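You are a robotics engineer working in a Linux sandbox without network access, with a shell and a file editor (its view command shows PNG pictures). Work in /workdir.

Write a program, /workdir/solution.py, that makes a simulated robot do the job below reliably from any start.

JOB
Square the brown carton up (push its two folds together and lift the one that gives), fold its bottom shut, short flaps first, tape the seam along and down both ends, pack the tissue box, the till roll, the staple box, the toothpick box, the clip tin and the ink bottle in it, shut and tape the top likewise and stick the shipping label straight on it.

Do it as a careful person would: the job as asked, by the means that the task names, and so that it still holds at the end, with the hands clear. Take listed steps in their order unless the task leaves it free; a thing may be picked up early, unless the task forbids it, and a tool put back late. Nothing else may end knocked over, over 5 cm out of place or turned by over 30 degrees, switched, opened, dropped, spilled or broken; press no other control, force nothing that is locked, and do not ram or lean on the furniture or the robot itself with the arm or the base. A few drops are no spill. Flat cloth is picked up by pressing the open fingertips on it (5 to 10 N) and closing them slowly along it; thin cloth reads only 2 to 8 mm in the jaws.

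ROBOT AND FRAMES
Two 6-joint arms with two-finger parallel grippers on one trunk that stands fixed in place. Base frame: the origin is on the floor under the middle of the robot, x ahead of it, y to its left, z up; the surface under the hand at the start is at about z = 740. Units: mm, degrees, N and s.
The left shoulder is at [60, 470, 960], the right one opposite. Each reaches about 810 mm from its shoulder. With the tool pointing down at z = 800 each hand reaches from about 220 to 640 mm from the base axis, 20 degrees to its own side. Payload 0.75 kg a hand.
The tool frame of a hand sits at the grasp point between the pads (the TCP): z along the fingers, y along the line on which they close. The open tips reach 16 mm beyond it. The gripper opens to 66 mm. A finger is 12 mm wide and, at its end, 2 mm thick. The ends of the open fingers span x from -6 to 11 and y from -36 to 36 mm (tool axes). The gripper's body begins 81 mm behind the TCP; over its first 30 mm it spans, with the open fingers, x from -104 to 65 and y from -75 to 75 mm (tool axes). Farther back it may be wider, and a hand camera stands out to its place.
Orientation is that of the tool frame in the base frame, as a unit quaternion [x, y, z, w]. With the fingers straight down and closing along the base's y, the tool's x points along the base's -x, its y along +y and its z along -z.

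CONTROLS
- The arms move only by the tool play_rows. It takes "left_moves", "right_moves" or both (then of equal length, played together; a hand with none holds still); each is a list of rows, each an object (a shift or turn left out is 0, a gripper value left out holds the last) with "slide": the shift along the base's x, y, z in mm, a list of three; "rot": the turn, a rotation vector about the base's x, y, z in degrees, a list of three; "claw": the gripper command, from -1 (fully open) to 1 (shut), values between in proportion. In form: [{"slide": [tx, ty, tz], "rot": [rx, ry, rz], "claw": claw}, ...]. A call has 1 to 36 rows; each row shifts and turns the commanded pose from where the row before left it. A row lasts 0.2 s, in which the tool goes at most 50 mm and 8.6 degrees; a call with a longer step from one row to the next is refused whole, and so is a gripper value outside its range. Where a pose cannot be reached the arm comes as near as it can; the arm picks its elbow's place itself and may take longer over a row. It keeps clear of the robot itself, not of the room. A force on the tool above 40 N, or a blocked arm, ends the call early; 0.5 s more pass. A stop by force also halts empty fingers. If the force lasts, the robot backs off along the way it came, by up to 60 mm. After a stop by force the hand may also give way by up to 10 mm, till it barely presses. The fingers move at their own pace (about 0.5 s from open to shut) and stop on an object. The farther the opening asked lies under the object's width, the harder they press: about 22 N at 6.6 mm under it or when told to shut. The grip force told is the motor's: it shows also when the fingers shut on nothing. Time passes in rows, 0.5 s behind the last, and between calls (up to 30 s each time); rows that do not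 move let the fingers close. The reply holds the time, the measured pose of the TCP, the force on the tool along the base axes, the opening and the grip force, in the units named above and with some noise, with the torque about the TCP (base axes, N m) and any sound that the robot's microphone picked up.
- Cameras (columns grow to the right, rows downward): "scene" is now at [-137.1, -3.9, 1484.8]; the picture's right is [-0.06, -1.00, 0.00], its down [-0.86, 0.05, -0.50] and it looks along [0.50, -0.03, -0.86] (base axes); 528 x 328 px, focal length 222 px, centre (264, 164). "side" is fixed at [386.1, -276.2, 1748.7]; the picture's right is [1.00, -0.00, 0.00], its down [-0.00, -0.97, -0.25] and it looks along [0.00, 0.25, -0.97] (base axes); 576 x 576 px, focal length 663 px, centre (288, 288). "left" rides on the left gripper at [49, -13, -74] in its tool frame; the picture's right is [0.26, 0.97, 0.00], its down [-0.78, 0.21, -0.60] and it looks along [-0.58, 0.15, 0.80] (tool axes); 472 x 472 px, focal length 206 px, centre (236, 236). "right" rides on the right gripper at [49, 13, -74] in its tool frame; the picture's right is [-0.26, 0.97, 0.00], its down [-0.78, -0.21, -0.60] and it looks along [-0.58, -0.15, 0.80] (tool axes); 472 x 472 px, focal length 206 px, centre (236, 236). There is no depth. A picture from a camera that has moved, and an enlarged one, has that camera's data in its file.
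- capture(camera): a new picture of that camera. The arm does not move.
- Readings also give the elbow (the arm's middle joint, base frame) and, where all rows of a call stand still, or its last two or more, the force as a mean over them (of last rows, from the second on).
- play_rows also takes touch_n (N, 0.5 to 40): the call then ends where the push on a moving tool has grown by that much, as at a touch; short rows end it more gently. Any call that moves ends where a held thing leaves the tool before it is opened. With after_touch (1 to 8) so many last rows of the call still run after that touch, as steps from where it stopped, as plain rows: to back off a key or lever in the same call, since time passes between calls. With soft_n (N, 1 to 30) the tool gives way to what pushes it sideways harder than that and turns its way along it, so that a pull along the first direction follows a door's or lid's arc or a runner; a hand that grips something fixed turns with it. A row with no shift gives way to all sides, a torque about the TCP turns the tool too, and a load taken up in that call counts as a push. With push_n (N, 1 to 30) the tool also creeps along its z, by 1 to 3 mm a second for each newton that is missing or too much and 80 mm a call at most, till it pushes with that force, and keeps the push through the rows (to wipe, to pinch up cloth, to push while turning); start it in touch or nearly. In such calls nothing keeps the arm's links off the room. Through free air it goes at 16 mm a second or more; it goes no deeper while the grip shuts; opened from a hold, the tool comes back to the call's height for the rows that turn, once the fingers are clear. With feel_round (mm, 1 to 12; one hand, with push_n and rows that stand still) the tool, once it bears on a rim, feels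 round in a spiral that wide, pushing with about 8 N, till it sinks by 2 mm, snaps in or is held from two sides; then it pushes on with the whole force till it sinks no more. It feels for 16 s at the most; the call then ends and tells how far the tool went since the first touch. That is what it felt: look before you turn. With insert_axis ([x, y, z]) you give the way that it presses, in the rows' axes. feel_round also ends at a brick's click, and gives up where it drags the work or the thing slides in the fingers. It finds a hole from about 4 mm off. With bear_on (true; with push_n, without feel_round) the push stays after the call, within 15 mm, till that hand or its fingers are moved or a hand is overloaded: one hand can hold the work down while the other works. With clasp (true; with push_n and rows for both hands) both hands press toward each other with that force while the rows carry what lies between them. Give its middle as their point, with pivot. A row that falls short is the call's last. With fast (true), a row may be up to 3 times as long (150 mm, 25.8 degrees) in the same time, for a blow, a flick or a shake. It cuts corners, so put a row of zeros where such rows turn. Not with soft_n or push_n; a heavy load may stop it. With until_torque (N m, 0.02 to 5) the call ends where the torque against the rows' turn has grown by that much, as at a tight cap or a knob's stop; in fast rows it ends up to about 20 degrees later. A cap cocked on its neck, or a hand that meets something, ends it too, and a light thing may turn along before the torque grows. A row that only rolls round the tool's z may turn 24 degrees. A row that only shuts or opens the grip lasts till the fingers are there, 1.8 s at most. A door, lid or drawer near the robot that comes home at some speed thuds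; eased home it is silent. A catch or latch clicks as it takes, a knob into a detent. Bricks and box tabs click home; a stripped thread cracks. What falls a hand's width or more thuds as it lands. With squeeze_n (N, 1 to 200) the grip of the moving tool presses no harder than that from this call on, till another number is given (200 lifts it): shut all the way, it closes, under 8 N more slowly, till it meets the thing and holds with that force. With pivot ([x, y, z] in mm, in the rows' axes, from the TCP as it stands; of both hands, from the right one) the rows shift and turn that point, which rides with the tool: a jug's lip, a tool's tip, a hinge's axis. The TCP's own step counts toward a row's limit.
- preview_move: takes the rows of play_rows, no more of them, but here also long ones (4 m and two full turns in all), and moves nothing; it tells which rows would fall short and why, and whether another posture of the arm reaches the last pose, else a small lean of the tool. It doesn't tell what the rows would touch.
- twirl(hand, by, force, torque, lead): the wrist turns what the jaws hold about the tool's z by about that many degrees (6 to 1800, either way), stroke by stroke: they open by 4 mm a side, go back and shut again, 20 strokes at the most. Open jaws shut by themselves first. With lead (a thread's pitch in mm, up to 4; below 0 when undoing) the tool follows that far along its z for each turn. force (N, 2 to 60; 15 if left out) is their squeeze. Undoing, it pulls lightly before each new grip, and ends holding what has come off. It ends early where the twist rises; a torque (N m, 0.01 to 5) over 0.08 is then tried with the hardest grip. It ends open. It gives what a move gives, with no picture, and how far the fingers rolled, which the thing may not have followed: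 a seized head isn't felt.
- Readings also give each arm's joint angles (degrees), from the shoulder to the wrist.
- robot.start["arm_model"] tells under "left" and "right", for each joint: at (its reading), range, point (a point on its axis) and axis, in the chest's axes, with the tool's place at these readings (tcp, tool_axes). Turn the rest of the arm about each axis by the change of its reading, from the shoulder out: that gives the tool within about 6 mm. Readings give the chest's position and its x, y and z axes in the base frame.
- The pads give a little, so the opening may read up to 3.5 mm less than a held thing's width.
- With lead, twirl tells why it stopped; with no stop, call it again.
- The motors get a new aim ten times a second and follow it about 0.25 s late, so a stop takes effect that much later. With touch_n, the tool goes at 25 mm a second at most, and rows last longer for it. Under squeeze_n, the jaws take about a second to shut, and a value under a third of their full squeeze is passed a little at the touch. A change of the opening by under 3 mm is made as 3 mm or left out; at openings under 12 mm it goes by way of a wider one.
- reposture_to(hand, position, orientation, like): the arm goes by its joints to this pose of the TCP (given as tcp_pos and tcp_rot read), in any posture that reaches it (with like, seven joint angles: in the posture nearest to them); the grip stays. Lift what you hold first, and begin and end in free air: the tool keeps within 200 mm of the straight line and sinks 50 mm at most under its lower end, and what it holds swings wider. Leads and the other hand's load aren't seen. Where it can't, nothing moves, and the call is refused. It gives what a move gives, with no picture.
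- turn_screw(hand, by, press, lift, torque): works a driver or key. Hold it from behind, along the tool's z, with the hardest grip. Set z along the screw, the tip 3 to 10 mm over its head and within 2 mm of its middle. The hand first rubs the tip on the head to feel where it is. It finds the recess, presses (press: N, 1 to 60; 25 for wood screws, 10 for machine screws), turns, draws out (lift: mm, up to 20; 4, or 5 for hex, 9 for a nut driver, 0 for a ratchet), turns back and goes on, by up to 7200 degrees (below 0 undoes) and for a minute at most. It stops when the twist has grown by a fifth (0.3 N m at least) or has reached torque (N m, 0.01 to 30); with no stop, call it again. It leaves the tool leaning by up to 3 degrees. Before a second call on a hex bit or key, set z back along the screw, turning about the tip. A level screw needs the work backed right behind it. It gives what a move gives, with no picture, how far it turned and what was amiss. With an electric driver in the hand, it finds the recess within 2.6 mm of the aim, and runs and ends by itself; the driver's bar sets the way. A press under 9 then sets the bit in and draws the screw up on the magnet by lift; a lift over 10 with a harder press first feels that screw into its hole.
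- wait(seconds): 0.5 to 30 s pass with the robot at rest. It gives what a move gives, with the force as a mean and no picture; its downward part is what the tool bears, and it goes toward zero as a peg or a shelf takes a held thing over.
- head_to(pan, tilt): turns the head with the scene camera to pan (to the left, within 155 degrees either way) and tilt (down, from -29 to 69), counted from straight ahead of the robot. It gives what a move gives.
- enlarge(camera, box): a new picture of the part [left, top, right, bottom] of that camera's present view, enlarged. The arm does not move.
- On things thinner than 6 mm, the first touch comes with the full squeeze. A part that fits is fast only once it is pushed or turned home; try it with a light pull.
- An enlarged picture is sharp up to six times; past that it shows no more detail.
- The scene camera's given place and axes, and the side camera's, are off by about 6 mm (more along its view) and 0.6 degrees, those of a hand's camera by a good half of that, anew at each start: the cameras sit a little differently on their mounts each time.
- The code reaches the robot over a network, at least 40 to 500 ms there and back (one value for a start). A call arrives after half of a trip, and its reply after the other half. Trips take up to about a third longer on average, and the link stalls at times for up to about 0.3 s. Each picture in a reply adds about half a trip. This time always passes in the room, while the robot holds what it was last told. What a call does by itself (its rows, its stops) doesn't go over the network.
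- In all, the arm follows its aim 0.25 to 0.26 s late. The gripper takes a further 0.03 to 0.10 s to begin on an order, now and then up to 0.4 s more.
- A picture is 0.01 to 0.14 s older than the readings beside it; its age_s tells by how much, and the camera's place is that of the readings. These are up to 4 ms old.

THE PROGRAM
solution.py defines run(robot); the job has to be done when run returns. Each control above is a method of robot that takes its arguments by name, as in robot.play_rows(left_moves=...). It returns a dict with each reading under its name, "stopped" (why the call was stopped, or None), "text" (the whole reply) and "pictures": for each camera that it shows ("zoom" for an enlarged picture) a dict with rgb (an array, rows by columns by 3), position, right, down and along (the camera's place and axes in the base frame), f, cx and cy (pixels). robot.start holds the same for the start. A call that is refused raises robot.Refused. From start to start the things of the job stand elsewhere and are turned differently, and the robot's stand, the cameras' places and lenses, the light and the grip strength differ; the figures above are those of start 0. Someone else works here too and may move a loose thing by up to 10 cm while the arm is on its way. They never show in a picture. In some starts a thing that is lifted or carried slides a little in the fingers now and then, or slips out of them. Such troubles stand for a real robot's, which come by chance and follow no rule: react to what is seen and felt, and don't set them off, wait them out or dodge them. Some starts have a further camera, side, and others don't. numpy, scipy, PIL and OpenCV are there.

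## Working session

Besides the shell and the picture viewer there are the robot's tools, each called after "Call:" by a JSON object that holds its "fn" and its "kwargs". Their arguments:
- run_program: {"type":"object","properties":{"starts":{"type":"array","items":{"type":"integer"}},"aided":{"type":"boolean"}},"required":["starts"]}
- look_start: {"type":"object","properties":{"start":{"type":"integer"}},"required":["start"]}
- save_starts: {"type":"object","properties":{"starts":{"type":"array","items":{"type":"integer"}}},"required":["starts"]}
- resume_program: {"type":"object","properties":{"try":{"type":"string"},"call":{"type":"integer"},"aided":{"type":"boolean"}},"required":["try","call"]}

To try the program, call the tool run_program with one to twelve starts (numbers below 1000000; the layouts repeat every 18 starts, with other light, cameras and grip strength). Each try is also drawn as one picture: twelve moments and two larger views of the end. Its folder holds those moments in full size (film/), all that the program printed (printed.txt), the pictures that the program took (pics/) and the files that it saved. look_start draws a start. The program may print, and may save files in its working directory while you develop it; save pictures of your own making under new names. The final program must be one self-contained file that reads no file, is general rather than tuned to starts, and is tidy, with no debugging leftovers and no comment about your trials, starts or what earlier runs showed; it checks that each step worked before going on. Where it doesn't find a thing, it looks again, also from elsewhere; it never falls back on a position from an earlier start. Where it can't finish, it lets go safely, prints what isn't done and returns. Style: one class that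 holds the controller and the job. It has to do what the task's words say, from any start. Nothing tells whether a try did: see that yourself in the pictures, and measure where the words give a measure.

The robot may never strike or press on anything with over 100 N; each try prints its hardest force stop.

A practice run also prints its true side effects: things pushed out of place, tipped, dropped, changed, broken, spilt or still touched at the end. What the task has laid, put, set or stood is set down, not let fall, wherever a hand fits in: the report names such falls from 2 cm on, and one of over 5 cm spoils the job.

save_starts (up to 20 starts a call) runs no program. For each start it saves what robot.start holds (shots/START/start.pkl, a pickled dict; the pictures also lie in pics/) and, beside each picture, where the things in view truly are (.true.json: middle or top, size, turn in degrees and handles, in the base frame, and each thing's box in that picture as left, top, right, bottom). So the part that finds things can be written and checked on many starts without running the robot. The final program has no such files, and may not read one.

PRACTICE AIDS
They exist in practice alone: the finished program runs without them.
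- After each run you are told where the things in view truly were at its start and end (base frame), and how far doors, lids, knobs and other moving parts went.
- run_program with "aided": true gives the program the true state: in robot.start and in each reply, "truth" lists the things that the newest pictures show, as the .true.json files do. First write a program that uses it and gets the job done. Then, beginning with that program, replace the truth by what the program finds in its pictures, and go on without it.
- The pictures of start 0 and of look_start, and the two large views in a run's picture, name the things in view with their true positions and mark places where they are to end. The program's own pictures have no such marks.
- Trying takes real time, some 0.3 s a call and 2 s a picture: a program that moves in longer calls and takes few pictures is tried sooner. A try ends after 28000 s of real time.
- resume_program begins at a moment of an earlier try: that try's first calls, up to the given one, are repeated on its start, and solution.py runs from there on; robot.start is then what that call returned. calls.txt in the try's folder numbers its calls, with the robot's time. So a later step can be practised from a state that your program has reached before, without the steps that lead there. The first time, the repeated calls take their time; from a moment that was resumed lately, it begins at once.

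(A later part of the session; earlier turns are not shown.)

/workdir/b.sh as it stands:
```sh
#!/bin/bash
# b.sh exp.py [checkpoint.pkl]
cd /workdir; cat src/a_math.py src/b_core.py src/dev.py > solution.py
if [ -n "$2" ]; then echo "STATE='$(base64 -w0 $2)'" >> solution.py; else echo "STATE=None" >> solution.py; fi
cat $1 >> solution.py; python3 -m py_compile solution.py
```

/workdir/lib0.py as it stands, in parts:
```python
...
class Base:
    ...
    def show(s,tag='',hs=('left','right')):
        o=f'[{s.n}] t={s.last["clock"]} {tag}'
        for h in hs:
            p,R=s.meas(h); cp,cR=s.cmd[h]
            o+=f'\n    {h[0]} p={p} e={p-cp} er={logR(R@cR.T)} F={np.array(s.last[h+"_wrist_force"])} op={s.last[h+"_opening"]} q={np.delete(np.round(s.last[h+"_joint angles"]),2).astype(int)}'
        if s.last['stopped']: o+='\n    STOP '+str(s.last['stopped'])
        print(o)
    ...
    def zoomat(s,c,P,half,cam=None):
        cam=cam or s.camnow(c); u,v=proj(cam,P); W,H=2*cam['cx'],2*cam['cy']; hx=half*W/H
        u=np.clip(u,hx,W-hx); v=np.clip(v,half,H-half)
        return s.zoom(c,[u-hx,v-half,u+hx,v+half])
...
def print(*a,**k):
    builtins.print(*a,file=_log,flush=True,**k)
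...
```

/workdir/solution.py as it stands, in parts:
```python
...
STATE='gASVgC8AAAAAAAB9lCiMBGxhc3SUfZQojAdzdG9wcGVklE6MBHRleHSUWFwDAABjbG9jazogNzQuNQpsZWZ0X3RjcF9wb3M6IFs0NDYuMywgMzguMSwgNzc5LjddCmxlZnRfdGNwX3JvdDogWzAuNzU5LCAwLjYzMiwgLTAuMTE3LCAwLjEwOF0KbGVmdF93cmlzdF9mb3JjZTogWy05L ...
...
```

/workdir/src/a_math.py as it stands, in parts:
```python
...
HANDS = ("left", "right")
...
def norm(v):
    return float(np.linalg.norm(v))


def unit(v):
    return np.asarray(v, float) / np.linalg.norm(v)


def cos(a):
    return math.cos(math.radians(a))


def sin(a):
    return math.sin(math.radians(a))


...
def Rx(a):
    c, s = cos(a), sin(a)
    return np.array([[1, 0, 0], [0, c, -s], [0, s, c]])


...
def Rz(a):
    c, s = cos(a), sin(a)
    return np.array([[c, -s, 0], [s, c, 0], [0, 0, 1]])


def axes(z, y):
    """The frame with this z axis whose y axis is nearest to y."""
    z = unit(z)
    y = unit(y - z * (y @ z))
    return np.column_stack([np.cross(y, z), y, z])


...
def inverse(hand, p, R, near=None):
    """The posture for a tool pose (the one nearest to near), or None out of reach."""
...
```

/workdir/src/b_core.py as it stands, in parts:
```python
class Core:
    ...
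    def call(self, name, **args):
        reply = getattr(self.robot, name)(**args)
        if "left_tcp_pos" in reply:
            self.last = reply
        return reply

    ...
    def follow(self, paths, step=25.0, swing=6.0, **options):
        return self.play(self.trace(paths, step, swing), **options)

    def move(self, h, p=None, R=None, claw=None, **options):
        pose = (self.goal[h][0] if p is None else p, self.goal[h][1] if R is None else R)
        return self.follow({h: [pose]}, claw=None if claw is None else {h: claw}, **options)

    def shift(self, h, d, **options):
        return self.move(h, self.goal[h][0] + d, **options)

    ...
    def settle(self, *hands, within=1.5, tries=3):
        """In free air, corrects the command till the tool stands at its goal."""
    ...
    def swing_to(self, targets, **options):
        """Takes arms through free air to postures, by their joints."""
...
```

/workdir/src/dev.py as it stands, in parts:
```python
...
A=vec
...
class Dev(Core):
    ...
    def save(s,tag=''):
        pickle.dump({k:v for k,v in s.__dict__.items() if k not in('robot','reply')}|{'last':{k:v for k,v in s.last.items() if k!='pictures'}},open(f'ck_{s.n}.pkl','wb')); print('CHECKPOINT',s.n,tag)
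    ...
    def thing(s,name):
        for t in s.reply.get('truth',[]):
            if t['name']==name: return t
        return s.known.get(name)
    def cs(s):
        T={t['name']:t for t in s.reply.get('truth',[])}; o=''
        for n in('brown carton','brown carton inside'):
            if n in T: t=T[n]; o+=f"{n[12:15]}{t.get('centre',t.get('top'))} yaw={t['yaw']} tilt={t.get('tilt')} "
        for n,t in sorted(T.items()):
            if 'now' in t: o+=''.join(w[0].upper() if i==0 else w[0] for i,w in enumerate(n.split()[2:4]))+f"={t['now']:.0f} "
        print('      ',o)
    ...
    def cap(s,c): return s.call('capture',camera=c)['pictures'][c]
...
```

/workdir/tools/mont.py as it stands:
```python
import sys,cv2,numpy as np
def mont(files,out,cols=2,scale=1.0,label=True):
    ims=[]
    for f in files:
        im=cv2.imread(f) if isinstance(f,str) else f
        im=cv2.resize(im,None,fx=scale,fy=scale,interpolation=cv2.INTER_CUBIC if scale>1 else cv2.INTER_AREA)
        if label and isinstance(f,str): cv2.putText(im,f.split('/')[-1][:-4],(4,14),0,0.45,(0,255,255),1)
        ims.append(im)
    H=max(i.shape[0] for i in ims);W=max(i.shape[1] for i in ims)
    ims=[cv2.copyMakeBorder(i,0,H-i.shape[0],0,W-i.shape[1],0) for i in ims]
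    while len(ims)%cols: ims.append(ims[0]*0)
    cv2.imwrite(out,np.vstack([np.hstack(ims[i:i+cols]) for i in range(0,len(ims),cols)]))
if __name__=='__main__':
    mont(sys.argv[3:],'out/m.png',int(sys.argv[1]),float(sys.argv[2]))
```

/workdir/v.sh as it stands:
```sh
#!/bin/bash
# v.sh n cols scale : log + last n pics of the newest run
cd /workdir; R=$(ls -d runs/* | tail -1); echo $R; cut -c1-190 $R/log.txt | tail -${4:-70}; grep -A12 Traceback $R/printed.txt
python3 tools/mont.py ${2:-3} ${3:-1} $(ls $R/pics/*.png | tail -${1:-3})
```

Call:
{"fn": "resume_program", "kwargs": {"try": "runs/020_start0", "call": 58, "aided": true}}

```text
start 0: the program ran to its end; ended at 95 s after 13 calls; force stops 0; side effects: none; picture: runs/021_start0/film.png
truly, at the start (base frame, mm): brown carton middle [420.0, -77.0, 742.0], turned -102.0 degrees; tissue box middle [375.0, 215.0, 768.0], turned 78.0 degrees; brown carton inside top [376.0, -68.0, 823.0], turned -102.0 degrees; till roll middle [528.0, 184.0, 776.0], turned -12.0 degrees; staple box middle [355.0, 120.0, 761.0], turned 78.0 degrees; toothpick box middle [508.0, 88.0, 763.0], turned 78.0 degrees; clip tin middle [432.0, 104.0, 762.0], turned -12.0 degrees; ink bottle middle [451.0, 199.0, 779.0], turned -12.0 degrees; shipping label middle [474.0, 312.0, 823.0], turned -12.0 degrees; goods board middle [458.0, 233.0, 744.0], turned -12.0 degrees; label feeder middle [479.0, 337.0, 785.0], turned -12.0 degrees; brown carton left bottom flap middle [340.0, -34.0, 748.0], turned to 0.0 degrees (shut 90.0, open 0.0); brown carton front bottom flap middle [331.0, -58.0, 742.0], turned to 0.0 degrees (shut 90.0, open 0.0); brown carton back bottom flap middle [297.0, -214.0, 751.0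], turned to 0.0 degrees (shut 90.0, open 0.0); brown carton left wall middle [425.0, -52.0, 748.0], turned to 2.0 degrees (shut 90.0, open 0.0); brown carton back wall middle [386.0, -233.0, 751.0], turned to 178.0 degrees (shut 90.0, open 0.0)
truly, at the end (base frame, mm): brown carton middle [422.0, -68.0, 742.0], turned -103.0 degrees; tissue box middle [375.0, 215.0, 768.0], turned 78.0 degrees; brown carton inside top [378.0, -58.0, 823.0], turned -103.0 degrees; till roll middle [528.0, 184.0, 776.0], turned -12.0 degrees; staple box middle [355.0, 120.0, 761.0], turned 78.0 degrees; toothpick box middle [508.0, 88.0, 763.0], turned 78.0 degrees; clip tin middle [432.0, 104.0, 762.0], turned -12.0 degrees; ink bottle middle [451.0, 199.0, 779.0], turned -12.0 degrees; shipping label middle [474.0, 312.0, 823.0], turned -12.0 degrees; brown carton right wall middle [385.0, -225.0, 801.0], turned to 47.3 degrees (shut 90.0, open 0.0); brown carton right top flap middle [470.0, -244.0, 801.0], turned to -0.0 degrees (shut 90.0, open 0.0); brown carton right bottom flap middle [300.0, -205.0, 801.0], turned to -0.0 degrees (shut 90.0, open 0.0); red tape gun middle [381.0, -464.0, 777.0], turned 5.0 degrees; brown carton back wall middle [397.0, -174.0, 863.0], turned to 132.7 degrees (shut 90.0, open 0.0); tape gun board middle [383.0, -467.0, 744.0], turned -85.0 degrees; brown carton left wall middle [434.0, -17.0, 804.0], turned to 47.3 degrees (shut 90.0, open 0.0)
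truly, parts that move: brown carton left bottom flap turns from 90 (shut) to 0 (open) degrees: 0 at the start, 0 to 0 on the way, 0 at the end; brown carton front bottom flap turns from 90 (shut) to 0 (open) degrees: 0 at the start, 0 to 0 on the way, 0 at the end; brown carton back bottom flap turns from 90 (shut) to 0 (open) degrees: 0 at the start, 0 to 0 on the way, 0 at the end; brown carton left wall turns from 90 (shut) to 0 (open) degrees: 2 at the start, 2 to 109.1 on the way, 47.3 at the end; brown carton back wall turns from 90 (shut) to 0 (open) degrees: 178 at the start, 71 to 178 on the way, 132.7 at the end; brown carton right wall turns from 90 (shut) to 0 (open) degrees: 52.4 at the start, 47.3 to 109 on the way, 47.3 at the end; brown carton left top flap turns from 90 (shut) to 0 (open) degrees: 0 at the start, 0 to 0 on the way, 0 at the end; brown carton right top flap turns from 90 (shut) to 0 (open) degrees: -0 at the start, -0 to -0 on the way, -0 at the end
```

```bash
cd /workdir && ./v.sh 1 1 1
```

```text
runs/021_start0
       [421.0, -73.0, 742.0] yaw=-103.0 tilt=0 Bb=0 Bt=0 Bw=125 Lb=0 Lw=55 Rb=-0 Rt=-0 Rw=55 
65
       [422.0, -68.0, 742.0] yaw=-103.0 tilt=0 Bb=0 Bt=0 Bw=133 Lb=0 Lw=47 Rb=-0 Rt=-0 Rw=47 
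75
       [422.0, -68.0, 742.0] yaw=-103.0 tilt=0 Bb=0 Bt=0 Bw=133 Lb=0 Lw=47 Rb=-0 Rt=-0 Rw=47 
85
       [422.0, -68.0, 742.0] yaw=-103.0 tilt=0 Bb=0 Bt=0 Bw=133 Lb=0 Lw=47 Rb=-0 Rt=-0 Rw=47 
90
       [422.0, -68.0, 742.0] yaw=-103.0 tilt=0 Bb=0 Bt=0 Bw=133 Lb=0 Lw=47 Rb=-0 Rt=-0 Rw=47 
85
       [422.0, -68.0, 742.0] yaw=-103.0 tilt=0 Bb=0 Bt=0 Bw=133 Lb=0 Lw=47 Rb=-0 Rt=-0 Rw=47 
75
       [422.0, -68.0, 742.0] yaw=-103.0 tilt=0 Bb=0 Bt=0 Bw=133 Lb=0 Lw=47 Rb=-0 Rt=-0 Rw=47 
65
       [422.0, -68.0, 742.0] yaw=-103.0 tilt=0 Bb=0 Bt=0 Bw=133 Lb=0 Lw=47 Rb=-0 Rt=-0 Rw=47 
55
       [422.0, -68.0, 742.0] yaw=-103.0 tilt=0 Bb=0 Bt=0 Bw=133 Lb=0 Lw=47 Rb=-0 Rt=-0 Rw=47 
45
       [422.0, -68.0, 742.0] yaw=-103.0 tilt=0 Bb=0 Bt=0 Bw=133 Lw=47 Rb=-0 Rt=-0 Rw=47 
35
       [422.0, -68.0, 742.0] yaw=-103.0 tilt=0 Bb=0 Bt=0 Bw=133 Lw=47 Rb=-0 Rt=-0 Rw=47 
25
       [422.0, -68.0, 742.0] yaw=-103.0 tilt=0 Bt=0 Bw=133 Lw=47 Rb=-0 Rt=-0 Rw=47 
       [422.0, -68.0, 742.0] yaw=-103.0 tilt=0  in[378.0, -58.0, 823.0] yaw=-103.0 tilt=None Bw=133 Lw=47 Rb=-0 Rt=-0 Rw=47 
CHECKPOINT 71 
```

```bash
cd /workdir
cat > e.py <<'EOF'
def run(robot):
    b=Dev(robot,STATE)
    O=A(421,-72,740); C=Rz(-103); u,v=C[:,0],C[:,1]
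    W=lambda a,c,z: O+C@A(a,c,z)
    RR=axes(-Z-.35*u,-v)
    pt=A(-6,0,16); b.point={h:pt for h in HANDS}
    tip=lambda R,p:(p-R@pt,R)
    b.call('wait',seconds=30); b.cs()
    for th,al,tl,sh in ((100,30,48,30),(90,20,42,30),(80,10,34,25),(70,3,26,15),(60,3,18,5),(50,3,18,5)):
        b.push={'left':u*0,'right':-u*0}; a=th-al
        b.follow({'left':[tip(axes(-Z*cos(tl)+u*sin(tl),v),W(sh+105-210*cos(al),0,210*sin(al)))],'right':[tip(RR,W(sh+105+160*cos(a),4,3+160*sin(a)))]},step=6)
        print(th); b.cs()
    b.shift('right',u*40,step=8); b.cs()
EOF
./b.sh e.py runs/020_start0/ck_52.pkl
```

```text
(no output)
```

Call:
{"fn": "resume_program", "kwargs": {"try": "runs/020_start0", "call": 52, "aided": true}}

```text
start 0: the program ran to its end; ended at 110 s after 8 calls; force stops 0; side effects: none; picture: runs/022_start0/film.png
truly, at the start (base frame, mm): brown carton middle [420.0, -77.0, 742.0], turned -102.0 degrees; tissue box middle [375.0, 215.0, 768.0], turned 78.0 degrees; brown carton inside top [376.0, -68.0, 823.0], turned -102.0 degrees; till roll middle [528.0, 184.0, 776.0], turned -12.0 degrees; staple box middle [355.0, 120.0, 761.0], turned 78.0 degrees; toothpick box middle [508.0, 88.0, 763.0], turned 78.0 degrees; clip tin middle [432.0, 104.0, 762.0], turned -12.0 degrees; ink bottle middle [451.0, 199.0, 779.0], turned -12.0 degrees; shipping label middle [474.0, 312.0, 823.0], turned -12.0 degrees; goods board middle [458.0, 233.0, 744.0], turned -12.0 degrees; label feeder middle [479.0, 337.0, 785.0], turned -12.0 degrees; brown carton left bottom flap middle [340.0, -34.0, 748.0], turned to 0.0 degrees (shut 90.0, open 0.0); brown carton front bottom flap middle [331.0, -58.0, 742.0], turned to 0.0 degrees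 (shut 90.0, open 0.0); brown carton back bottom flap middle [297.0, -214.0, 751.0], turned to 0.0 degrees (shut 90.0, open 0.0); brown carton left wall middle [425.0, -52.0, 748.0], turned to 2.0 degrees (shut 90.0, open 0.0); brown carton back wall middle [386.0, -233.0, 751.0], turned to 178.0 degrees (shut 90.0, open 0.0)
truly, at the end (base frame, mm): brown carton middle [416.0, -94.0, 742.0], turned -104.0 degrees; tissue box middle [375.0, 215.0, 768.0], turned 78.0 degrees; brown carton inside top [373.0, -83.0, 823.0], turned -104.0 degrees; till roll middle [528.0, 184.0, 776.0], turned -12.0 degrees; staple box middle [355.0, 120.0, 761.0], turned 78.0 degrees; toothpick box middle [508.0, 88.0, 763.0], turned 78.0 degrees; clip tin middle [432.0, 104.0, 762.0], turned -12.0 degrees; ink bottle middle [451.0, 199.0, 779.0], turned -12.0 degrees; shipping label middle [474.0, 312.0, 823.0], turned -12.0 degrees; brown carton left wall middle [427.0, -47.0, 799.0], turned to 42.6 degrees (shut 90.0, open 0.0); brown carton right wall middle [377.0, -254.0, 796.0], turned to 42.6 degrees (shut 90.0, open 0.0); brown carton left bottom flap middle [342.0, -27.0, 799.0], turned to 0.0 degrees (shut 90.0, open 0.0); brown carton left top flap middle [512.0, -68.0, 799.0], turned to 0.0 degrees (shut 90.0, open 0.0); brown carton back wall middle [388.0, -208.0, 854.0], turned to 137.4 degrees (shut 90.0, open 0.0); brown carton right top flap middle [462.0, -275.0, 796.0], turned to -0.0 degrees (shut 90.0, open 0.0); brown carton right bottom flap middle [292.0, -233.0, 796.0], turned to -0.0 degrees (shut 90.0, open 0.0)
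truly, parts that move: brown carton left bottom flap turns from 90 (shut) to 0 (open) degrees: 0 at the start, 0 to 0 on the way, 0 at the end; brown carton front bottom flap turns from 90 (shut) to 0 (open) degrees: 0 at the start, 0 to 0 on the way, 0 at the end; brown carton back bottom flap turns from 90 (shut) to 0 (open) degrees: 0 at the start, 0 to 0 on the way, 0 at the end; brown carton left wall turns from 90 (shut) to 0 (open) degrees: 2 at the start, 2 to 109.2 on the way, 42.6 at the end; brown carton back wall turns from 90 (shut) to 0 (open) degrees: 178 at the start, 70.8 to 178 on the way, 137.4 at the end; brown carton right wall turns from 90 (shut) to 0 (open) degrees: 52.4 at the start, 42.6 to 109.2 on the way, 42.6 at the end; brown carton left top flap turns from 90 (shut) to 0 (open) degrees: 0 at the start, 0 to 0 on the way, 0 at the end; brown carton right top flap turns from 90 (shut) to 0 (open) degrees: -0 at the start, -0 to -0 on the way, -0 at the end
```

```bash
cd /workdir && ./v.sh 1 1 1
```

```text
runs/022_start0
       [405.0, -117.0, 794.0] yaw=-103.0 tilt=30  in[351.0, -146.0, 865.0] yaw=-103.0 tilt=None Bt=0 Bw=71 Lb=0 Lt=0 Lw=109 Rt=-0 Rw=109 
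100
       [410.0, -111.0, 791.0] yaw=-103.0 tilt=27  in[356.0, -137.0, 863.0] yaw=-103.0 tilt=None Bt=0 Bw=83 Lb=0 Lt=0 Lw=97 Rt=-0 Rw=97 
90
       [413.0, -102.0, 777.0] yaw=-103.0 tilt=19  in[362.0, -117.0, 854.0] yaw=-103.0 tilt=None Bt=0 Bw=93 Lb=0 Lt=0 Lw=87 Rt=-0 Rw=87 
80
       [416.0, -94.0, 743.0] yaw=-104.0 tilt=1  in[372.0, -85.0, 825.0] yaw=-104.0 tilt=None Bb=0 Bt=0 Bw=130 Lb=0 Lt=0 Lw=50 Rw=50 
70
       [416.0, -94.0, 742.0] yaw=-104.0 tilt=0  in[373.0, -83.0, 823.0] yaw=-104.0 tilt=None Bb=0 Bt=0 Bw=128 Lb=0 Lt=0 Lw=52 Rw=52 
60
       [416.0, -94.0, 742.0] yaw=-104.0 tilt=0  in[373.0, -83.0, 823.0] yaw=-104.0 tilt=None Bt=0 Bw=128 Lb=0 Lt=0 Lw=52 Rt=-0 Rw=52 
50
       [416.0, -94.0, 742.0] yaw=-104.0 tilt=0  in[373.0, -83.0, 823.0] yaw=-104.0 tilt=None Bt=0 Bw=137 Lb=0 Lt=0 Lw=43 Rt=-0 Rw=43 
       [416.0, -94.0, 742.0] yaw=-104.0 tilt=0  in[373.0, -83.0, 823.0] yaw=-104.0 tilt=None Bw=137 Lb=0 Lt=0 Lw=43 Rb=-0 Rt=-0 Rw=43 
```

```bash
cd /workdir && cat > e.py <<'EOF'
def run(robot):
    b=Dev(robot,STATE)
    O=A(421,-72,740); C=Rz(-103); u,v=C[:,0],C[:,1]
    W=lambda a,c,z: O+C@A(a,c,z)
    pt=A(-6,0,16); b.point={h:pt for h in HANDS}
    tip=lambda R,p:(p-R@pt,R)
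    def go(th,al,tl,tr,sh,F):
        b.push={'left':u*F,'right':-u*F}; a=th-al
        b.follow({'left':[tip(axes(-Z*cos(tl)+u*sin(tl),v),W(sh+105-210*cos(al),0,210*sin(al)))],'right':[tip(axes(-Z*cos(tr)-u*sin(tr),-v),W(sh+105+160*cos(a),4,3+160*sin(a)))]},step=6)
        b.show(th); b.cs()
    L=[(120,42,54,30,30),(130,55,56,40,30),(140,68,58,50,30),(150,76,60,55,30),(160,81,60,58,30),(166,84,60,60,30)]
    for l in L: go(*l,1.5)
    b.zoomat('scene',O+u*120+Z*150,220); b.cs(); b.save()
    for l in L[-2::-1]+[(110,32,52,20,30),(100,20,44,20,30),(92,8,44,20,30),(85,3,44,20,30)]: go(*l,.7)
    b.shift('right',u*60,step=8); b.cs()
    b.zoomat('scene',O+u*120+Z*150,220)
EOF
./b.sh e.py runs/020_start0/ck_52.pkl
```

```text
(no output)
```

Call:
{"fn": "resume_program", "kwargs": {"try": "runs/020_start0", "call": 52, "aided": true}}

```text
start 0: the program crashed; ended at 76 s after 5 calls; force stops 0; side effects: tc carton is still touched; tc carton back is still touched; picture: runs/023_start0/film.png
truly, at the start (base frame, mm): brown carton middle [420.0, -77.0, 742.0], turned -102.0 degrees; tissue box middle [375.0, 215.0, 768.0], turned 78.0 degrees; brown carton inside top [376.0, -68.0, 823.0], turned -102.0 degrees; till roll middle [528.0, 184.0, 776.0], turned -12.0 degrees; staple box middle [355.0, 120.0, 761.0], turned 78.0 degrees; toothpick box middle [508.0, 88.0, 763.0], turned 78.0 degrees; clip tin middle [432.0, 104.0, 762.0], turned -12.0 degrees; ink bottle middle [451.0, 199.0, 779.0], turned -12.0 degrees; shipping label middle [474.0, 312.0, 823.0], turned -12.0 degrees; goods board middle [458.0, 233.0, 744.0], turned -12.0 degrees; label feeder middle [479.0, 337.0, 785.0], turned -12.0 degrees; brown carton left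 bottom flap middle [340.0, -34.0, 748.0], turned to 0.0 degrees (shut 90.0, open 0.0); brown carton front bottom flap middle [331.0, -58.0, 742.0], turned to 0.0 degrees (shut 90.0, open 0.0); brown carton back bottom flap middle [297.0, -214.0, 751.0], turned to 0.0 degrees (shut 90.0, open 0.0); brown carton left wall middle [425.0, -52.0, 748.0], turned to 2.0 degrees (shut 90.0, open 0.0); brown carton back wall middle [386.0, -233.0, 751.0], turned to 178.0 degrees (shut 90.0, open 0.0)
truly, at the end (base frame, mm): brown carton middle [413.0, -143.0, 868.0], turned -121.0 degrees; tissue box middle [375.0, 215.0, 768.0], turned 78.0 degrees; brown carton inside top [347.0, -209.0, 874.0], turned -121.0 degrees; till roll middle [528.0, 184.0, 776.0], turned -12.0 degrees; staple box middle [355.0, 120.0, 761.0], turned 78.0 degrees; toothpick box middle [508.0, 88.0, 763.0], turned 78.0 degrees; clip tin middle [432.0, 104.0, 762.0], turned -12.0 degrees; ink bottle middle [451.0, 199.0, 779.0], turned -12.0 degrees; shipping label middle [474.0, 312.0, 823.0], turned -12.0 degrees; brown carton left wall middle [403.0, -187.0, 1034.0], turned to 135.0 degrees (shut 90.0, open 0.0); brown carton right wall middle [394.0, -203.0, 822.0], turned to 135.0 degrees (shut 90.0, open 0.0); brown carton back wall middle [384.0, -247.0, 989.0], turned to 45.0 degrees (shut 90.0, open 0.0); brown carton left top flap middle [487.0, -212.0, 1032.0], turned to 0.0 degrees (shut 90.0, open 0.0); brown carton right top flap middle [478.0, -227.0, 821.0], turned to -0.0 degrees (shut 90.0, open 0.0); brown carton back top flap middle [472.0, -273.0, 987.0], turned to 0.0 degrees (shut 90.0, open 0.0); brown carton front top flap middle [500.0, -168.0, 866.0], turned to 0.1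 degrees (shut 90.0, open 0.0)
truly, parts that move: brown carton left bottom flap turns from 90 (shut) to 0 (open) degrees: 0 at the start, 0 to 0 on the way, 0 at the end; brown carton front bottom flap turns from 90 (shut) to 0 (open) degrees: 0 at the start, 0 to 0 on the way, 0 at the end; brown carton back bottom flap turns from 90 (shut) to 0 (open) degrees: 0 at the start, 0 to 0 on the way, 0 at the end; brown carton left wall turns from 90 (shut) to 0 (open) degrees: 2 at the start, 2 to 135 on the way, 135 at the end; brown carton back wall turns from 90 (shut) to 0 (open) degrees: 178 at the start, 45 to 178 on the way, 45 at the end; brown carton right wall turns from 90 (shut) to 0 (open) degrees: 109 at the start, 109 to 135 on the way, 135 at the end; brown carton left top flap turns from 90 (shut) to 0 (open) degrees: 0 at the start, 0 to 0 on the way, 0 at the end; brown carton right top flap turns from 90 (shut) to 0 (open) degrees: -0 at the start, -0 to -0 on the way, -0 at the end
Traceback (most recent call last):
  File "solution.py", line 347, in run
    for l in L: go(*l,1.5)
                ~~^^^^^^^^
  File "solution.py", line 344, in go
    b.follow({'left':[tip(axes(-Z*cos(tl)+u*sin(tl),v),W(sh+105-210*cos(al),0,210*sin(al)))],'right':[tip(axes(-Z*cos(tr)-u*sin(tr),-v),W(sh+105+160*cos(a),4,3+160*sin(a)))]},step=6)
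    ~~~~~~~~^^^^^^^^^^^^^^^^^^^^^^^^^^^^^^^^^^^^^^^^^^^^^^^^^^^^^^^^^^^^^^^^^^^^^^^^^^^^^^^^^^^^^^^^^^^^^^^^^^^^^^^^^^^^^^^^^^^^^^^^^^^^^^^^^^^^^^^^^^^^^^^^^^^^^^^^^^^^^^^^^^^^^^^^^^
  File "solution.py", line 242, in follow
    return self.play(self.trace(paths, step, swing), **options)
                     ~~~~~~~~~~^^^^^^^^^^^^^^^^^^^^
  File "solution.py", line 236, in trace
    raise Trouble(f"the {h} arm does not reach {np.round(at[h][0] + d * k / n)}")
<run_path>.Trouble: the left arm does not reach [ 399. -166.  952.]
```

```bash
cd /workdir && ./v.sh 2 2 1
```

```text
runs/023_start0
[53] 120 | l e=[-2.   2.1 -2.7] r=0.5 F=[ 2  1 -6] op=23 | r e=[4.  0.7 2.7] r=0.6 F=[ 7  2 -1] op=23
       [403.0, -127.0, 808.0] yaw=-103.0 tilt=39 Bt=0 Bw=60 Lb=0 Lt=0 Lw=120 Rb=-0 Rt=-0 Rw=120 
[54] 130 | l e=[-3.1  0.7  3.3] r=0.9 F=[-10  12   1] op=23 | r e=[ 3.2 -0.6  3.9] r=0.8 F=[5 1 1] op=23
       [400.0, -145.0, 827.0] yaw=-103.0 tilt=54  in[339.0, -198.0, 874.0] yaw=-103.0 tilt=None Bt=0 Bw=49 Lb=0 Lt=0 Lw=131 Rt=-0 Rw=131 
[55] 140 | l e=[10.5  9.3  4.7] r=1.3 F=[-9 17  2] op=23 | r e=[ 4.4 -7.  -2.2] r=1.4 F=[ 0 -4  1] op=23
       [398.0, -154.0, 838.0] yaw=-100.0 tilt=67  in[337.0, -218.0, 869.0] yaw=-100.0 tilt=None Bt=0 Bw=45 Lb=0 Lt=0 Lw=135 Rt=-0 Rw=135 
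[56] 150 | l e=[33.1 20.5 15.5] r=3.5 F=[-8 22  5] op=23 | r e=[  4.8 -15.7  -8.9] r=2.6 F=[ -1 -10  -1] op=23
       [404.0, -151.0, 852.0] yaw=-107.0 tilt=77  in[341.0, -216.0, 871.0] yaw=-107.0 tilt=None Bt=0 Bw=45 Ft=0 Lt=0 Lw=135 Rt=-0 Rw=135 
[57] 160 | l e=[48.9 28.8 28.8] r=5.5 F=[-3 21 10] op=22 | r e=[  6.4 -24.5 -14. ] r=4.2 F=[ -6 -16  -6] op=23
       [412.0, -143.0, 867.0] yaw=-119.0 tilt=86  in[347.0, -209.0, 874.0] yaw=-119.0 tilt=None Bt=0 Bw=45 Ft=0 Lt=0 Lw=135 Rt=-0 Rw=135 
Traceback (most recent call last):
  File "solution.py", line 347, in run
    for l in L: go(*l,1.5)
                ~~^^^^^^^^
  File "solution.py", line 344, in go
    b.follow({'left':[tip(axes(-Z*cos(tl)+u*sin(tl),v),W(sh+105-210*cos(al),0,210*sin(al)))],'right':[tip(axes(-Z*cos(tr)-u*sin(tr),-v),W(sh+105+160*cos(a),4,3+160*sin(a)))]},step=6)
    ~~~~~~~~^^^^^^^^^^^^^^^^^^^^^^^^^^^^^^^^^^^^^^^^^^^^^^^^^^^^^^^^^^^^^^^^^^^^^^^^^^^^^^^^^^^^^^^^^^^^^^^^^^^^^^^^^^^^^^^^^^^^^^^^^^^^^^^^^^^^^^^^^^^^^^^^^^^^^^^^^^^^^^^^^^^^^^^^^^
  File "solution.py", line 242, in follow
    return self.play(self.trace(paths, step, swing), **options)
```

View /workdir/out/m.png

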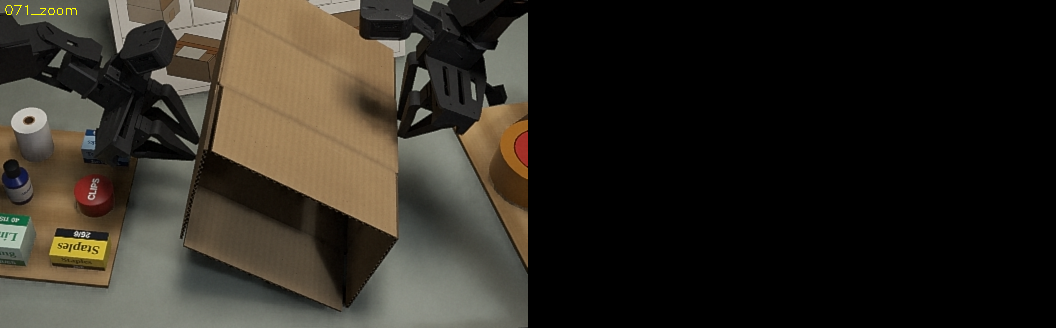

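```bash
cd /workdir && cat > v.sh <<'EOF'
#!/bin/bash
# v.sh n cols scale : log + last n pics of the newest run
cd /workdir; R=$(ls -d runs/* | tail -1); echo $R; cut -c1-190 $R/log.txt | tail -${4:-70}
python3 tools/mont.py ${2:-3} ${3:-1} $(ls $R/pics/*.png | tail -${1:-3})
EOF
cat > b.sh <<'EOF'
#!/bin/bash
# b.sh exp.py [checkpoint.pkl]
cd /workdir; cat src/a_math.py src/b_core.py src/dev.py > solution.py
if [ -n "$2" ]; then echo "STATE='$(base64 -w0 $2)'" >> solution.py; else echo "STATE=None" >> solution.py; fi
cat $1 >> solution.py
cat >> solution.py <<'EOT'
_run=run
def run(robot):
    try: _run(robot)
    except Exception as e:
        import traceback; print('CRASH',repr(e),[(f.name,f.lineno) for f in traceback.extract_tb(e.__traceback__)])
EOT
python3 -m py_compile solution.py
EOF
python3 - <<'EOF'
s=open('/workdir/e.py').read()
s=s.replace("L=[(120,42,54,30,30),(130,55,56,40,30),(140,68,58,50,30),(150,76,60,55,30),(160,81,60,58,30),(166,84,60,60,30)]","L=[(120,42,54,30,30),(130,55,56,40,30),(135,60,58,45,30)]")
s=s.replace("b.zoomat('scene',O+u*120+Z*150,220)\n","b.zoomat('scene',O+u*120+Z*150,220); b.save()\n")
open('/workdir/e.py','w').write(s)
s=open('/workdir/src/dev.py').read()
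s=s.replace("""for n in('brown carton','brown carton inside'):""","""for n in('brown carton',):""")
open('/workdir/src/dev.py','w').write(s)
EOF
./b.sh e.py runs/020_start0/ck_52.pkl
```

```text
(no output)
```

Call:
{"fn": "resume_program", "kwargs": {"try": "runs/020_start0", "call": 52, "aided": true}}

```text
start 0: the program ran to its end; ended at 88 s after 12 calls; force stops 0; side effects: tc clips is still touched; picture: runs/024_start0/film.png
truly, at the start (base frame, mm): brown carton middle [420.0, -77.0, 742.0], turned -102.0 degrees; tissue box middle [375.0, 215.0, 768.0], turned 78.0 degrees; brown carton inside top [376.0, -68.0, 823.0], turned -102.0 degrees; till roll middle [528.0, 184.0, 776.0], turned -12.0 degrees; staple box middle [355.0, 120.0, 761.0], turned 78.0 degrees; toothpick box middle [508.0, 88.0, 763.0], turned 78.0 degrees; clip tin middle [432.0, 104.0, 762.0], turned -12.0 degrees; ink bottle middle [451.0, 199.0, 779.0], turned -12.0 degrees; shipping label middle [474.0, 312.0, 823.0], turned -12.0 degrees; goods board middle [458.0, 233.0, 744.0], turned -12.0 degrees; label feeder middle [479.0, 337.0, 785.0], turned -12.0 degrees; brown carton left bottom flap middle [340.0, -34.0, 748.0], turned to 0.0 degrees (shut 90.0, open 0.0); brown carton front bottom flap middle [331.0, -58.0, 742.0], turned to 0.0 degrees (shut 90.0, open 0.0); brown carton back bottom flap middle [297.0, -214.0, 751.0], turned to 0.0 degrees (shut 90.0, open 0.0); brown carton left wall middle [425.0, -52.0, 748.0], turned to 2.0 degrees (shut 90.0, open 0.0); brown carton back wall middle [386.0, -233.0, 751.0], turned to 178.0 degrees (shut 90.0, open 0.0)
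truly, at the end (base frame, mm): brown carton middle [410.0, -106.0, 742.0], turned -104.0 degrees; tissue box middle [375.0, 215.0, 768.0], turned 78.0 degrees; till roll middle [528.0, 184.0, 776.0], turned -12.0 degrees; staple box middle [355.0, 120.0, 761.0], turned 78.0 degrees; toothpick box middle [508.0, 88.0, 763.0], turned 78.0 degrees; clip tin middle [433.0, 103.0, 762.0], turned -11.0 degrees; ink bottle middle [451.0, 199.0, 779.0], turned -12.0 degrees; shipping label middle [474.0, 312.0, 823.0], turned -12.0 degrees; brown carton left wall middle [431.0, -17.0, 823.0], turned to 78.7 degrees (shut 90.0, open 0.0); brown carton left bottom flap middle [346.0, 4.0, 823.0], turned to 0.0 degrees (shut 90.0, open 0.0); brown carton left top flap middle [516.0, -38.0, 823.0], turned to 0.0 degrees (shut 90.0, open 0.0); brown carton right wall middle [381.0, -225.0, 822.0], turned to 78.7 degrees (shut 90.0, open 0.0); brown carton right top flap middle [466.0, -245.0, 822.0], turned to -0.0 degrees (shut 90.0, open 0.0); brown carton front bottom flap middle [321.0, -84.0, 742.0], turned to 0.0 degrees (shut 90.0, open 0.0); brown carton right bottom flap middle [296.0, -204.0, 822.0], turned to -0.0 degrees (shut 90.0, open 0.0); brown carton front top flap middle [498.0, -127.0, 742.0], turned to 0.0 degrees (shut 90.0, open 0.0)
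truly, parts that move: brown carton left bottom flap turns from 90 (shut) to 0 (open) degrees: 0 at the start, 0 to 0 on the way, 0 at the end; brown carton front bottom flap turns from 90 (shut) to 0 (open) degrees: 0 at the start, 0 to 0 on the way, 0 at the end; brown carton back bottom flap turns from 90 (shut) to 0 (open) degrees: 0 at the start, 0 to 0 on the way, 0 at the end; brown carton left wall turns from 90 (shut) to 0 (open) degrees: 2 at the start, 2 to 135 on the way, 78.7 at the end; brown carton back wall turns from 90 (shut) to 0 (open) degrees: 178 at the start, 45 to 178 on the way, 94 at the end; brown carton right wall turns from 90 (shut) to 0 (open) degrees: 109 at the start, 78.7 to 135 on the way, 78.7 at the end; brown carton left top flap turns from 90 (shut) to 0 (open) degrees: 0 at the start, 0 to 0 on the way, 0 at the end; brown carton right top flap turns from 90 (shut) to 0 (open) degrees: -0 at the start, -0 to -0 on the way, -0 at the end
```

```bash
cd /workdir && ./v.sh 2 2 1 | grep -v '^\['
```

```text
runs/024_start0
       [403.0, -127.0, 808.0] yaw=-103.0 tilt=39 Bt=0 Bw=60 Lb=0 Lt=0 Lw=120 Rb=-0 Rt=-0 Rw=120 
       [399.0, -145.0, 827.0] yaw=-103.0 tilt=54 Bt=0 Bw=49 Lb=0 Lt=0 Lw=131 Rt=-0 Rw=131 
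       [400.0, -152.0, 831.0] yaw=-104.0 tilt=59 Bt=0 Bw=45 Lb=0 Lt=0 Lw=135 Rt=-0 Rw=135 
       [400.0, -152.0, 831.0] yaw=-104.0 tilt=59 Bt=0 Bw=45 Lb=0 Lt=0 Lw=135 Rt=-0 Rw=135 
CHECKPOINT 56 
       [402.0, -143.0, 825.0] yaw=-104.0 tilt=53 Bt=0 Bw=50 Lb=0 Lt=0 Lw=130 Rt=-0 Rw=130 
       [403.0, -130.0, 808.0] yaw=-102.0 tilt=39 Bt=0 Bw=60 Lb=0 Lt=0 Lw=120 Rt=-0 Rw=120 
       [406.0, -117.0, 797.0] yaw=-103.0 tilt=31 Bt=0 Bw=70 Lb=0 Lt=0 Lw=110 Rt=-0 Rw=110 
       [409.0, -106.0, 776.0] yaw=-103.0 tilt=19 Bt=0 Bw=81 Lb=0 Lt=0 Lw=99 Rt=-0 Rw=99 
       [409.0, -104.0, 756.0] yaw=-103.0 tilt=8 Bw=88 Lb=0 Lt=0 Lw=92 Rb=-0 Rt=-0 Rw=92 
       [409.0, -103.0, 747.0] yaw=-103.0 tilt=3 Bw=94 Lb=0 Lt=0 Lw=86 Rb=-0 Rt=-0 Rw=86 
       [410.0, -106.0, 742.0] yaw=-104.0 tilt=0 Fb=0 Lb=0 Lt=0 Lw=79 Rb=-0 Rt=-0 Rw=79 
CHECKPOINT 64 
```

```bash
cd /workdir
cat > e.py <<'EOF'
def run(robot):
    b=Dev(robot,STATE)
    O=A(421,-72,740); C=Rz(-103); u,v=C[:,0],C[:,1]
    pt=A(-6,0,16); tip=lambda R,p:(p-R@pt,R)
    P={h:b.goal[h][0]+b.goal[h][1]@pt for h in HANDS}; mid=(P['left']+P['right'])/2; half=norm(P['left']-P['right'])/2
    def go(c,yaw,roll,tl,tr,F,half=half):
        M=Rz(yaw)@Rx(-roll); u,v,w=M.T
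        b.push={'left':u*F,'right':-u*F}
        b.follow({'left':[tip(axes(-w*cos(tl)+u*sin(tl),v),c-u*half)],'right':[tip(axes(-w*cos(tr)-u*sin(tr),-v),c+u*half)]},step=10,swing=4)
        b.show(roll); b.cs()
    go(mid+Z*30,-103,0,65,45,4)
    c=A(400,-130,975)
    go(c,-100,0,75,55,4)
    go(c,-96,30,90,75,4)
    go(c,-93,60,100,95,4)
    go(c,-90,90,110,110,4)
    b.zoomat('scene',c,220); b.save()
    c=A(420,-130,872)
    go(c,-90,90,110,110,4)
    for hf in (85,100,115,130,145): go(c,-90,90,110,110,0,hf)
    b.zoomat('scene',c,220); b.cs(); b.save()
EOF
./b.sh e.py runs/024_start0/ck_56.pkl
```

```text
(no output)
```

Call:
{"fn": "resume_program", "kwargs": {"try": "runs/024_start0", "call": 56, "aided": true}}

```text
start 0: the program ran to its end; ended at 94 s after 13 calls; force stops 0; side effects: none; picture: runs/025_start0/film.png
truly, at the start (base frame, mm): brown carton middle [420.0, -77.0, 742.0], turned -102.0 degrees; tissue box middle [375.0, 215.0, 768.0], turned 78.0 degrees; brown carton inside top [376.0, -68.0, 823.0], turned -102.0 degrees; till roll middle [528.0, 184.0, 776.0], turned -12.0 degrees; staple box middle [355.0, 120.0, 761.0], turned 78.0 degrees; toothpick box middle [508.0, 88.0, 763.0], turned 78.0 degrees; clip tin middle [432.0, 104.0, 762.0], turned -12.0 degrees; ink bottle middle [451.0, 199.0, 779.0], turned -12.0 degrees; shipping label middle [474.0, 312.0, 823.0], turned -12.0 degrees; goods board middle [458.0, 233.0, 744.0], turned -12.0 degrees; label feeder middle [479.0, 337.0, 785.0], turned -12.0 degrees; brown carton left bottom flap middle [340.0, -34.0, 748.0], turned to 0.0 degrees (shut 90.0, open 0.0); brown carton front bottom flap middle [331.0, -58.0, 742.0], turned to 0.0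 degrees (shut 90.0, open 0.0); brown carton back bottom flap middle [297.0, -214.0, 751.0], turned to 0.0 degrees (shut 90.0, open 0.0); brown carton left wall middle [425.0, -52.0, 748.0], turned to 2.0 degrees (shut 90.0, open 0.0); brown carton back wall middle [386.0, -233.0, 751.0], turned to 178.0 degrees (shut 90.0, open 0.0)
truly, at the end (base frame, mm): brown carton middle [354.0, -79.0, 871.0], turned -131.0 degrees; tissue box middle [375.0, 215.0, 768.0], turned 78.0 degrees; brown carton inside top [416.0, -132.0, 916.0], turned -131.0 degrees; till roll middle [528.0, 184.0, 776.0], turned -12.0 degrees; staple box middle [355.0, 120.0, 761.0], turned 78.0 degrees; toothpick box middle [508.0, 88.0, 763.0], turned 78.0 degrees; clip tin middle [432.0, 104.0, 762.0], turned -12.0 degrees; ink bottle middle [451.0, 199.0, 779.0], turned -12.0 degrees; shipping label middle [474.0, 312.0, 823.0], turned -12.0 degrees; brown carton right wall middle [355.0, -203.0, 871.0], turned to 99.4 degrees (shut 90.0, open 0.0); brown carton left wall middle [494.0, -41.0, 871.0], turned to 99.4 degrees (shut 90.0, open 0.0); brown carton right bottom flap middle [355.0, -203.0, 959.0], turned to -0.0 degrees (shut 90.0, open 0.0); brown carton right top flap middle [355.0, -203.0, 784.0], turned to -0.0 degrees (shut 90.0, open 0.0); brown carton left top flap middle [494.0, -41.0, 784.0], turned to 0.0 degrees (shut 90.0, open 0.0); brown carton left bottom flap middle [494.0, -41.0, 959.0], turned to 0.0 degrees (shut 90.0, open 0.0); brown carton front top flap middle [354.0, -79.0, 780.0], turned to 0.1 degrees (shut 90.0, open 0.0)
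truly, parts that move: brown carton left bottom flap turns from 90 (shut) to 0 (open) degrees: 0 at the start, 0 to 0 on the way, 0 at the end; brown carton front bottom flap turns from 90 (shut) to 0 (open) degrees: 0 at the start, 0 to 0 on the way, 0 at the end; brown carton back bottom flap turns from 90 (shut) to 0 (open) degrees: 0 at the start, 0 to 0 on the way, 0 at the end; brown carton left wall turns from 90 (shut) to 0 (open) degrees: 2 at the start, 2 to 135 on the way, 99.4 at the end; brown carton back wall turns from 90 (shut) to 0 (open) degrees: 178 at the start, 45 to 178 on the way, 80.6 at the end; brown carton right wall turns from 90 (shut) to 0 (open) degrees: 109 at the start, 99.4 to 135 on the way, 99.4 at the end; brown carton left top flap turns from 90 (shut) to 0 (open) degrees: 0 at the start, 0 to 0 on the way, 0 at the end; brown carton right top flap turns from 90 (shut) to 0 (open) degrees: -0 at the start, -0 to -0 on the way, -0 at the end
```

```bash
cd /workdir && ./v.sh 2 2 1
```

```text
runs/025_start0
[57] 0 | l e=[-3.8  0.4 -6.3] r=0.8 F=[13 -7 -5] op=23 | r e=[ 5.1 -4.4  2.5] r=1.1 F=[ 0 -4 -6] op=23
       [394.0, -170.0, 853.0] yaw=-104.0 tilt=46 Bt=0 Bw=45 Lb=0 Lt=0 Lw=135 Rt=-0 Rw=135 
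[58] 0 | l e=[-0.5  2.4 -4.4] r=0.9 F=[11 -2 -5] op=23 | r e=[ 3.2 -2.8  1.1] r=0.8 F=[-7 -9 -1] op=23
       [397.0, -124.0, 888.0] yaw=-100.0 tilt=48 Bw=45 Lb=0 Lt=0 Lw=135 Rb=-0 Rt=-0 Rw=135 
[59] 30 | l e=[6.1 6.8 0.8] r=1.1 F=[2 6 2] op=23 | r e=[ 1.2 -2.  -0.7] r=0.8 F=[-8 -6  1] op=23
       [365.0, -113.0, 898.0] yaw=-126.0 tilt=57 Bw=45 Lb=0 Lt=0 Lw=135 Rb=-0 Rt=-0 Rw=135 
[60] 60 | l e=[ 5.4  7.2 -4.7] r=1.4 F=[ 9  2 -7] op=22 | r e=[ 3.5 -5.4 -1.8] r=0.5 F=[ 2 -8  3] op=23
       [331.0, -116.0, 925.0] yaw=-139.0 tilt=72 Bw=45 Lb=0 Lt=0 Lw=135 Rb=-0 Rt=-0 Rw=135 
[61] 90 | l e=[ 9.6 11.3 -4.9] r=1.9 F=[ 8  1 -8] op=23 | r e=[ 2.2 -4.6 -1.5] r=0.5 F=[ 4 -7 -6] op=23
       [319.0, -112.0, 968.0] yaw=-143.0 tilt=91 Bw=45 Lb=0 Lt=0 Lw=135 Rb=-0 Rt=-0 Rw=135 
CHECKPOINT 62 
[63] 90 | l e=[10.  10.8  2.3] r=1.8 F=[-6 15  6] op=23 | r e=[ 5.9 -6.7  5. ] r=1.0 F=[ -7 -11   9] op=22
       [341.0, -115.0, 872.0] yaw=-141.0 tilt=91 Bw=45 Lb=0 Lt=0 Lw=135 Rb=-0 Rt=-0 Rw=135 
[64] 90 | l e=[ 0.3  4.  -3.8] r=1.1 F=[ 6 -6 -8] op=23 | r e=[ 1.5 -0.2  0.8] r=0.7 F=[3 1 3] op=23
       [339.0, -109.0, 871.0] yaw=-140.0 tilt=90 Bw=50 Lb=0 Lt=0 Lw=130 Rb=-0 Rt=-0 Rw=130 
[65] 90 | l e=[-4.6  1.2 -3.5] r=1.1 F=[ 5 -6 -7] op=23 | r e=[ 1.  -1.1  0. ] r=0.6 F=[2 1 1] op=23
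       [343.0, -96.0, 871.0] yaw=-137.0 tilt=90 Bw=63 Ft=0 Lt=0 Lw=117 Rb=-0 Rt=-0 Rw=117 
[66] 90 | l e=[-3.7  1.9 -3.7] r=1.0 F=[ 5 -6 -8] op=23 | r e=[ 0.6 -0.9 -0.6] r=0.7 F=[ 3  0 -1] op=23
       [353.0, -83.0, 871.0] yaw=-132.0 tilt=90 Bw=78 Ft=0 Lt=0 Lw=102 Rb=-0 Rt=-0 Rw=102 
[67] 90 | l e=[-4.6  0.9 -4.4] r=1.0 F=[ 4 -4 -8] op=23 | r e=[ 0.3 -0.2 -1.1] r=0.7 F=[ 2  2 -2] op=23
       [354.0, -79.0, 871.0] yaw=-131.0 tilt=90 Bw=81 Ft=0 Lt=0 Lw=99 Rb=-0 Rt=-0 Rw=99 
[68] 90 | l e=[-4.2  1.2 -4.1] r=1.0 F=[ 4 -6 -7] op=23 | r e=[-0.6 -0.  -0.9] r=0.6 F=[ 2  1 -1] op=23
       [354.0, -79.0, 871.0] yaw=-131.0 tilt=90 Ft=0 Lb=0 Lt=0 Lw=99 Rb=-0 Rt=-0 Rw=99 
       [354.0, -79.0, 871.0] yaw=-131.0 tilt=90 Ft=0 Lb=0 Lt=0 Lw=99 Rb=-0 Rt=-0 Rw=99 
CHECKPOINT 69 
```

View /workdir/out/m.png

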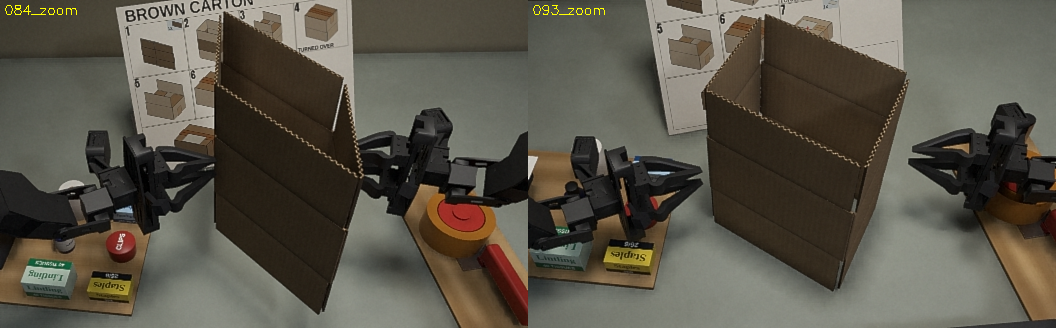

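```bash
cd /workdir
cat >> src/dev.py <<'EOF'
    def hinge(s,name):
        t=s.thing('brown carton '+name+' flap'); return A(*t['pivot']),unit(t['axis']),t['now']
EOF
cat > e.py <<'EOF'
def run(robot):
    b=Dev(robot,STATE); h='right'
    b.point={h:A(0,0,16) for h in HANDS}; tip=lambda R,p:(p-R[:,2]*16,R)
    b.follow({'left':[(b.goal['left'][0]+A(-30,80,150),b.goal['left'][1])],h:[(b.goal[h][0]+A(-60,-30,200),b.goal[h][1])]},step=40)
    b.cap('side'); b.cs()
    for name in('right bottom','left bottom'):
        H,a,_=b.hinge(name); n=np.cross(a,Z); print(H,a,n)
        m=n if name[0]=='r' else -n
        R=axes(-Z+(0 if name[0]=='r' else .7)*m,m)
        q=inverse(h,*tip(R,H-n*30+Z*110)); print(q,b.posture[h])
        b.swing_to({h:q},claw={h:1})
        b.move(h,*tip(R,H-n*25+Z*65)); b.settle(h)
        for ang in (10,30,50,70,90,60,30,90,110,130,145,110,80,50):
            r=np.interp(ang,[0,70,130],[65,62,48])
            b.move(h,*tip(R,H+(n*sin(ang)+Z*cos(ang))*r+(Z*sin(ang)-n*cos(ang))*5),step=8); print(ang); b.cs()
        b.shift(h,Z*90); b.cap('side'); b.cs()
    b.zoomat('scene',A(420,-130,900),200); b.cs(); b.save()
EOF
./b.sh e.py runs/025_start0/ck_69.pkl
```

```text
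(no output)
```

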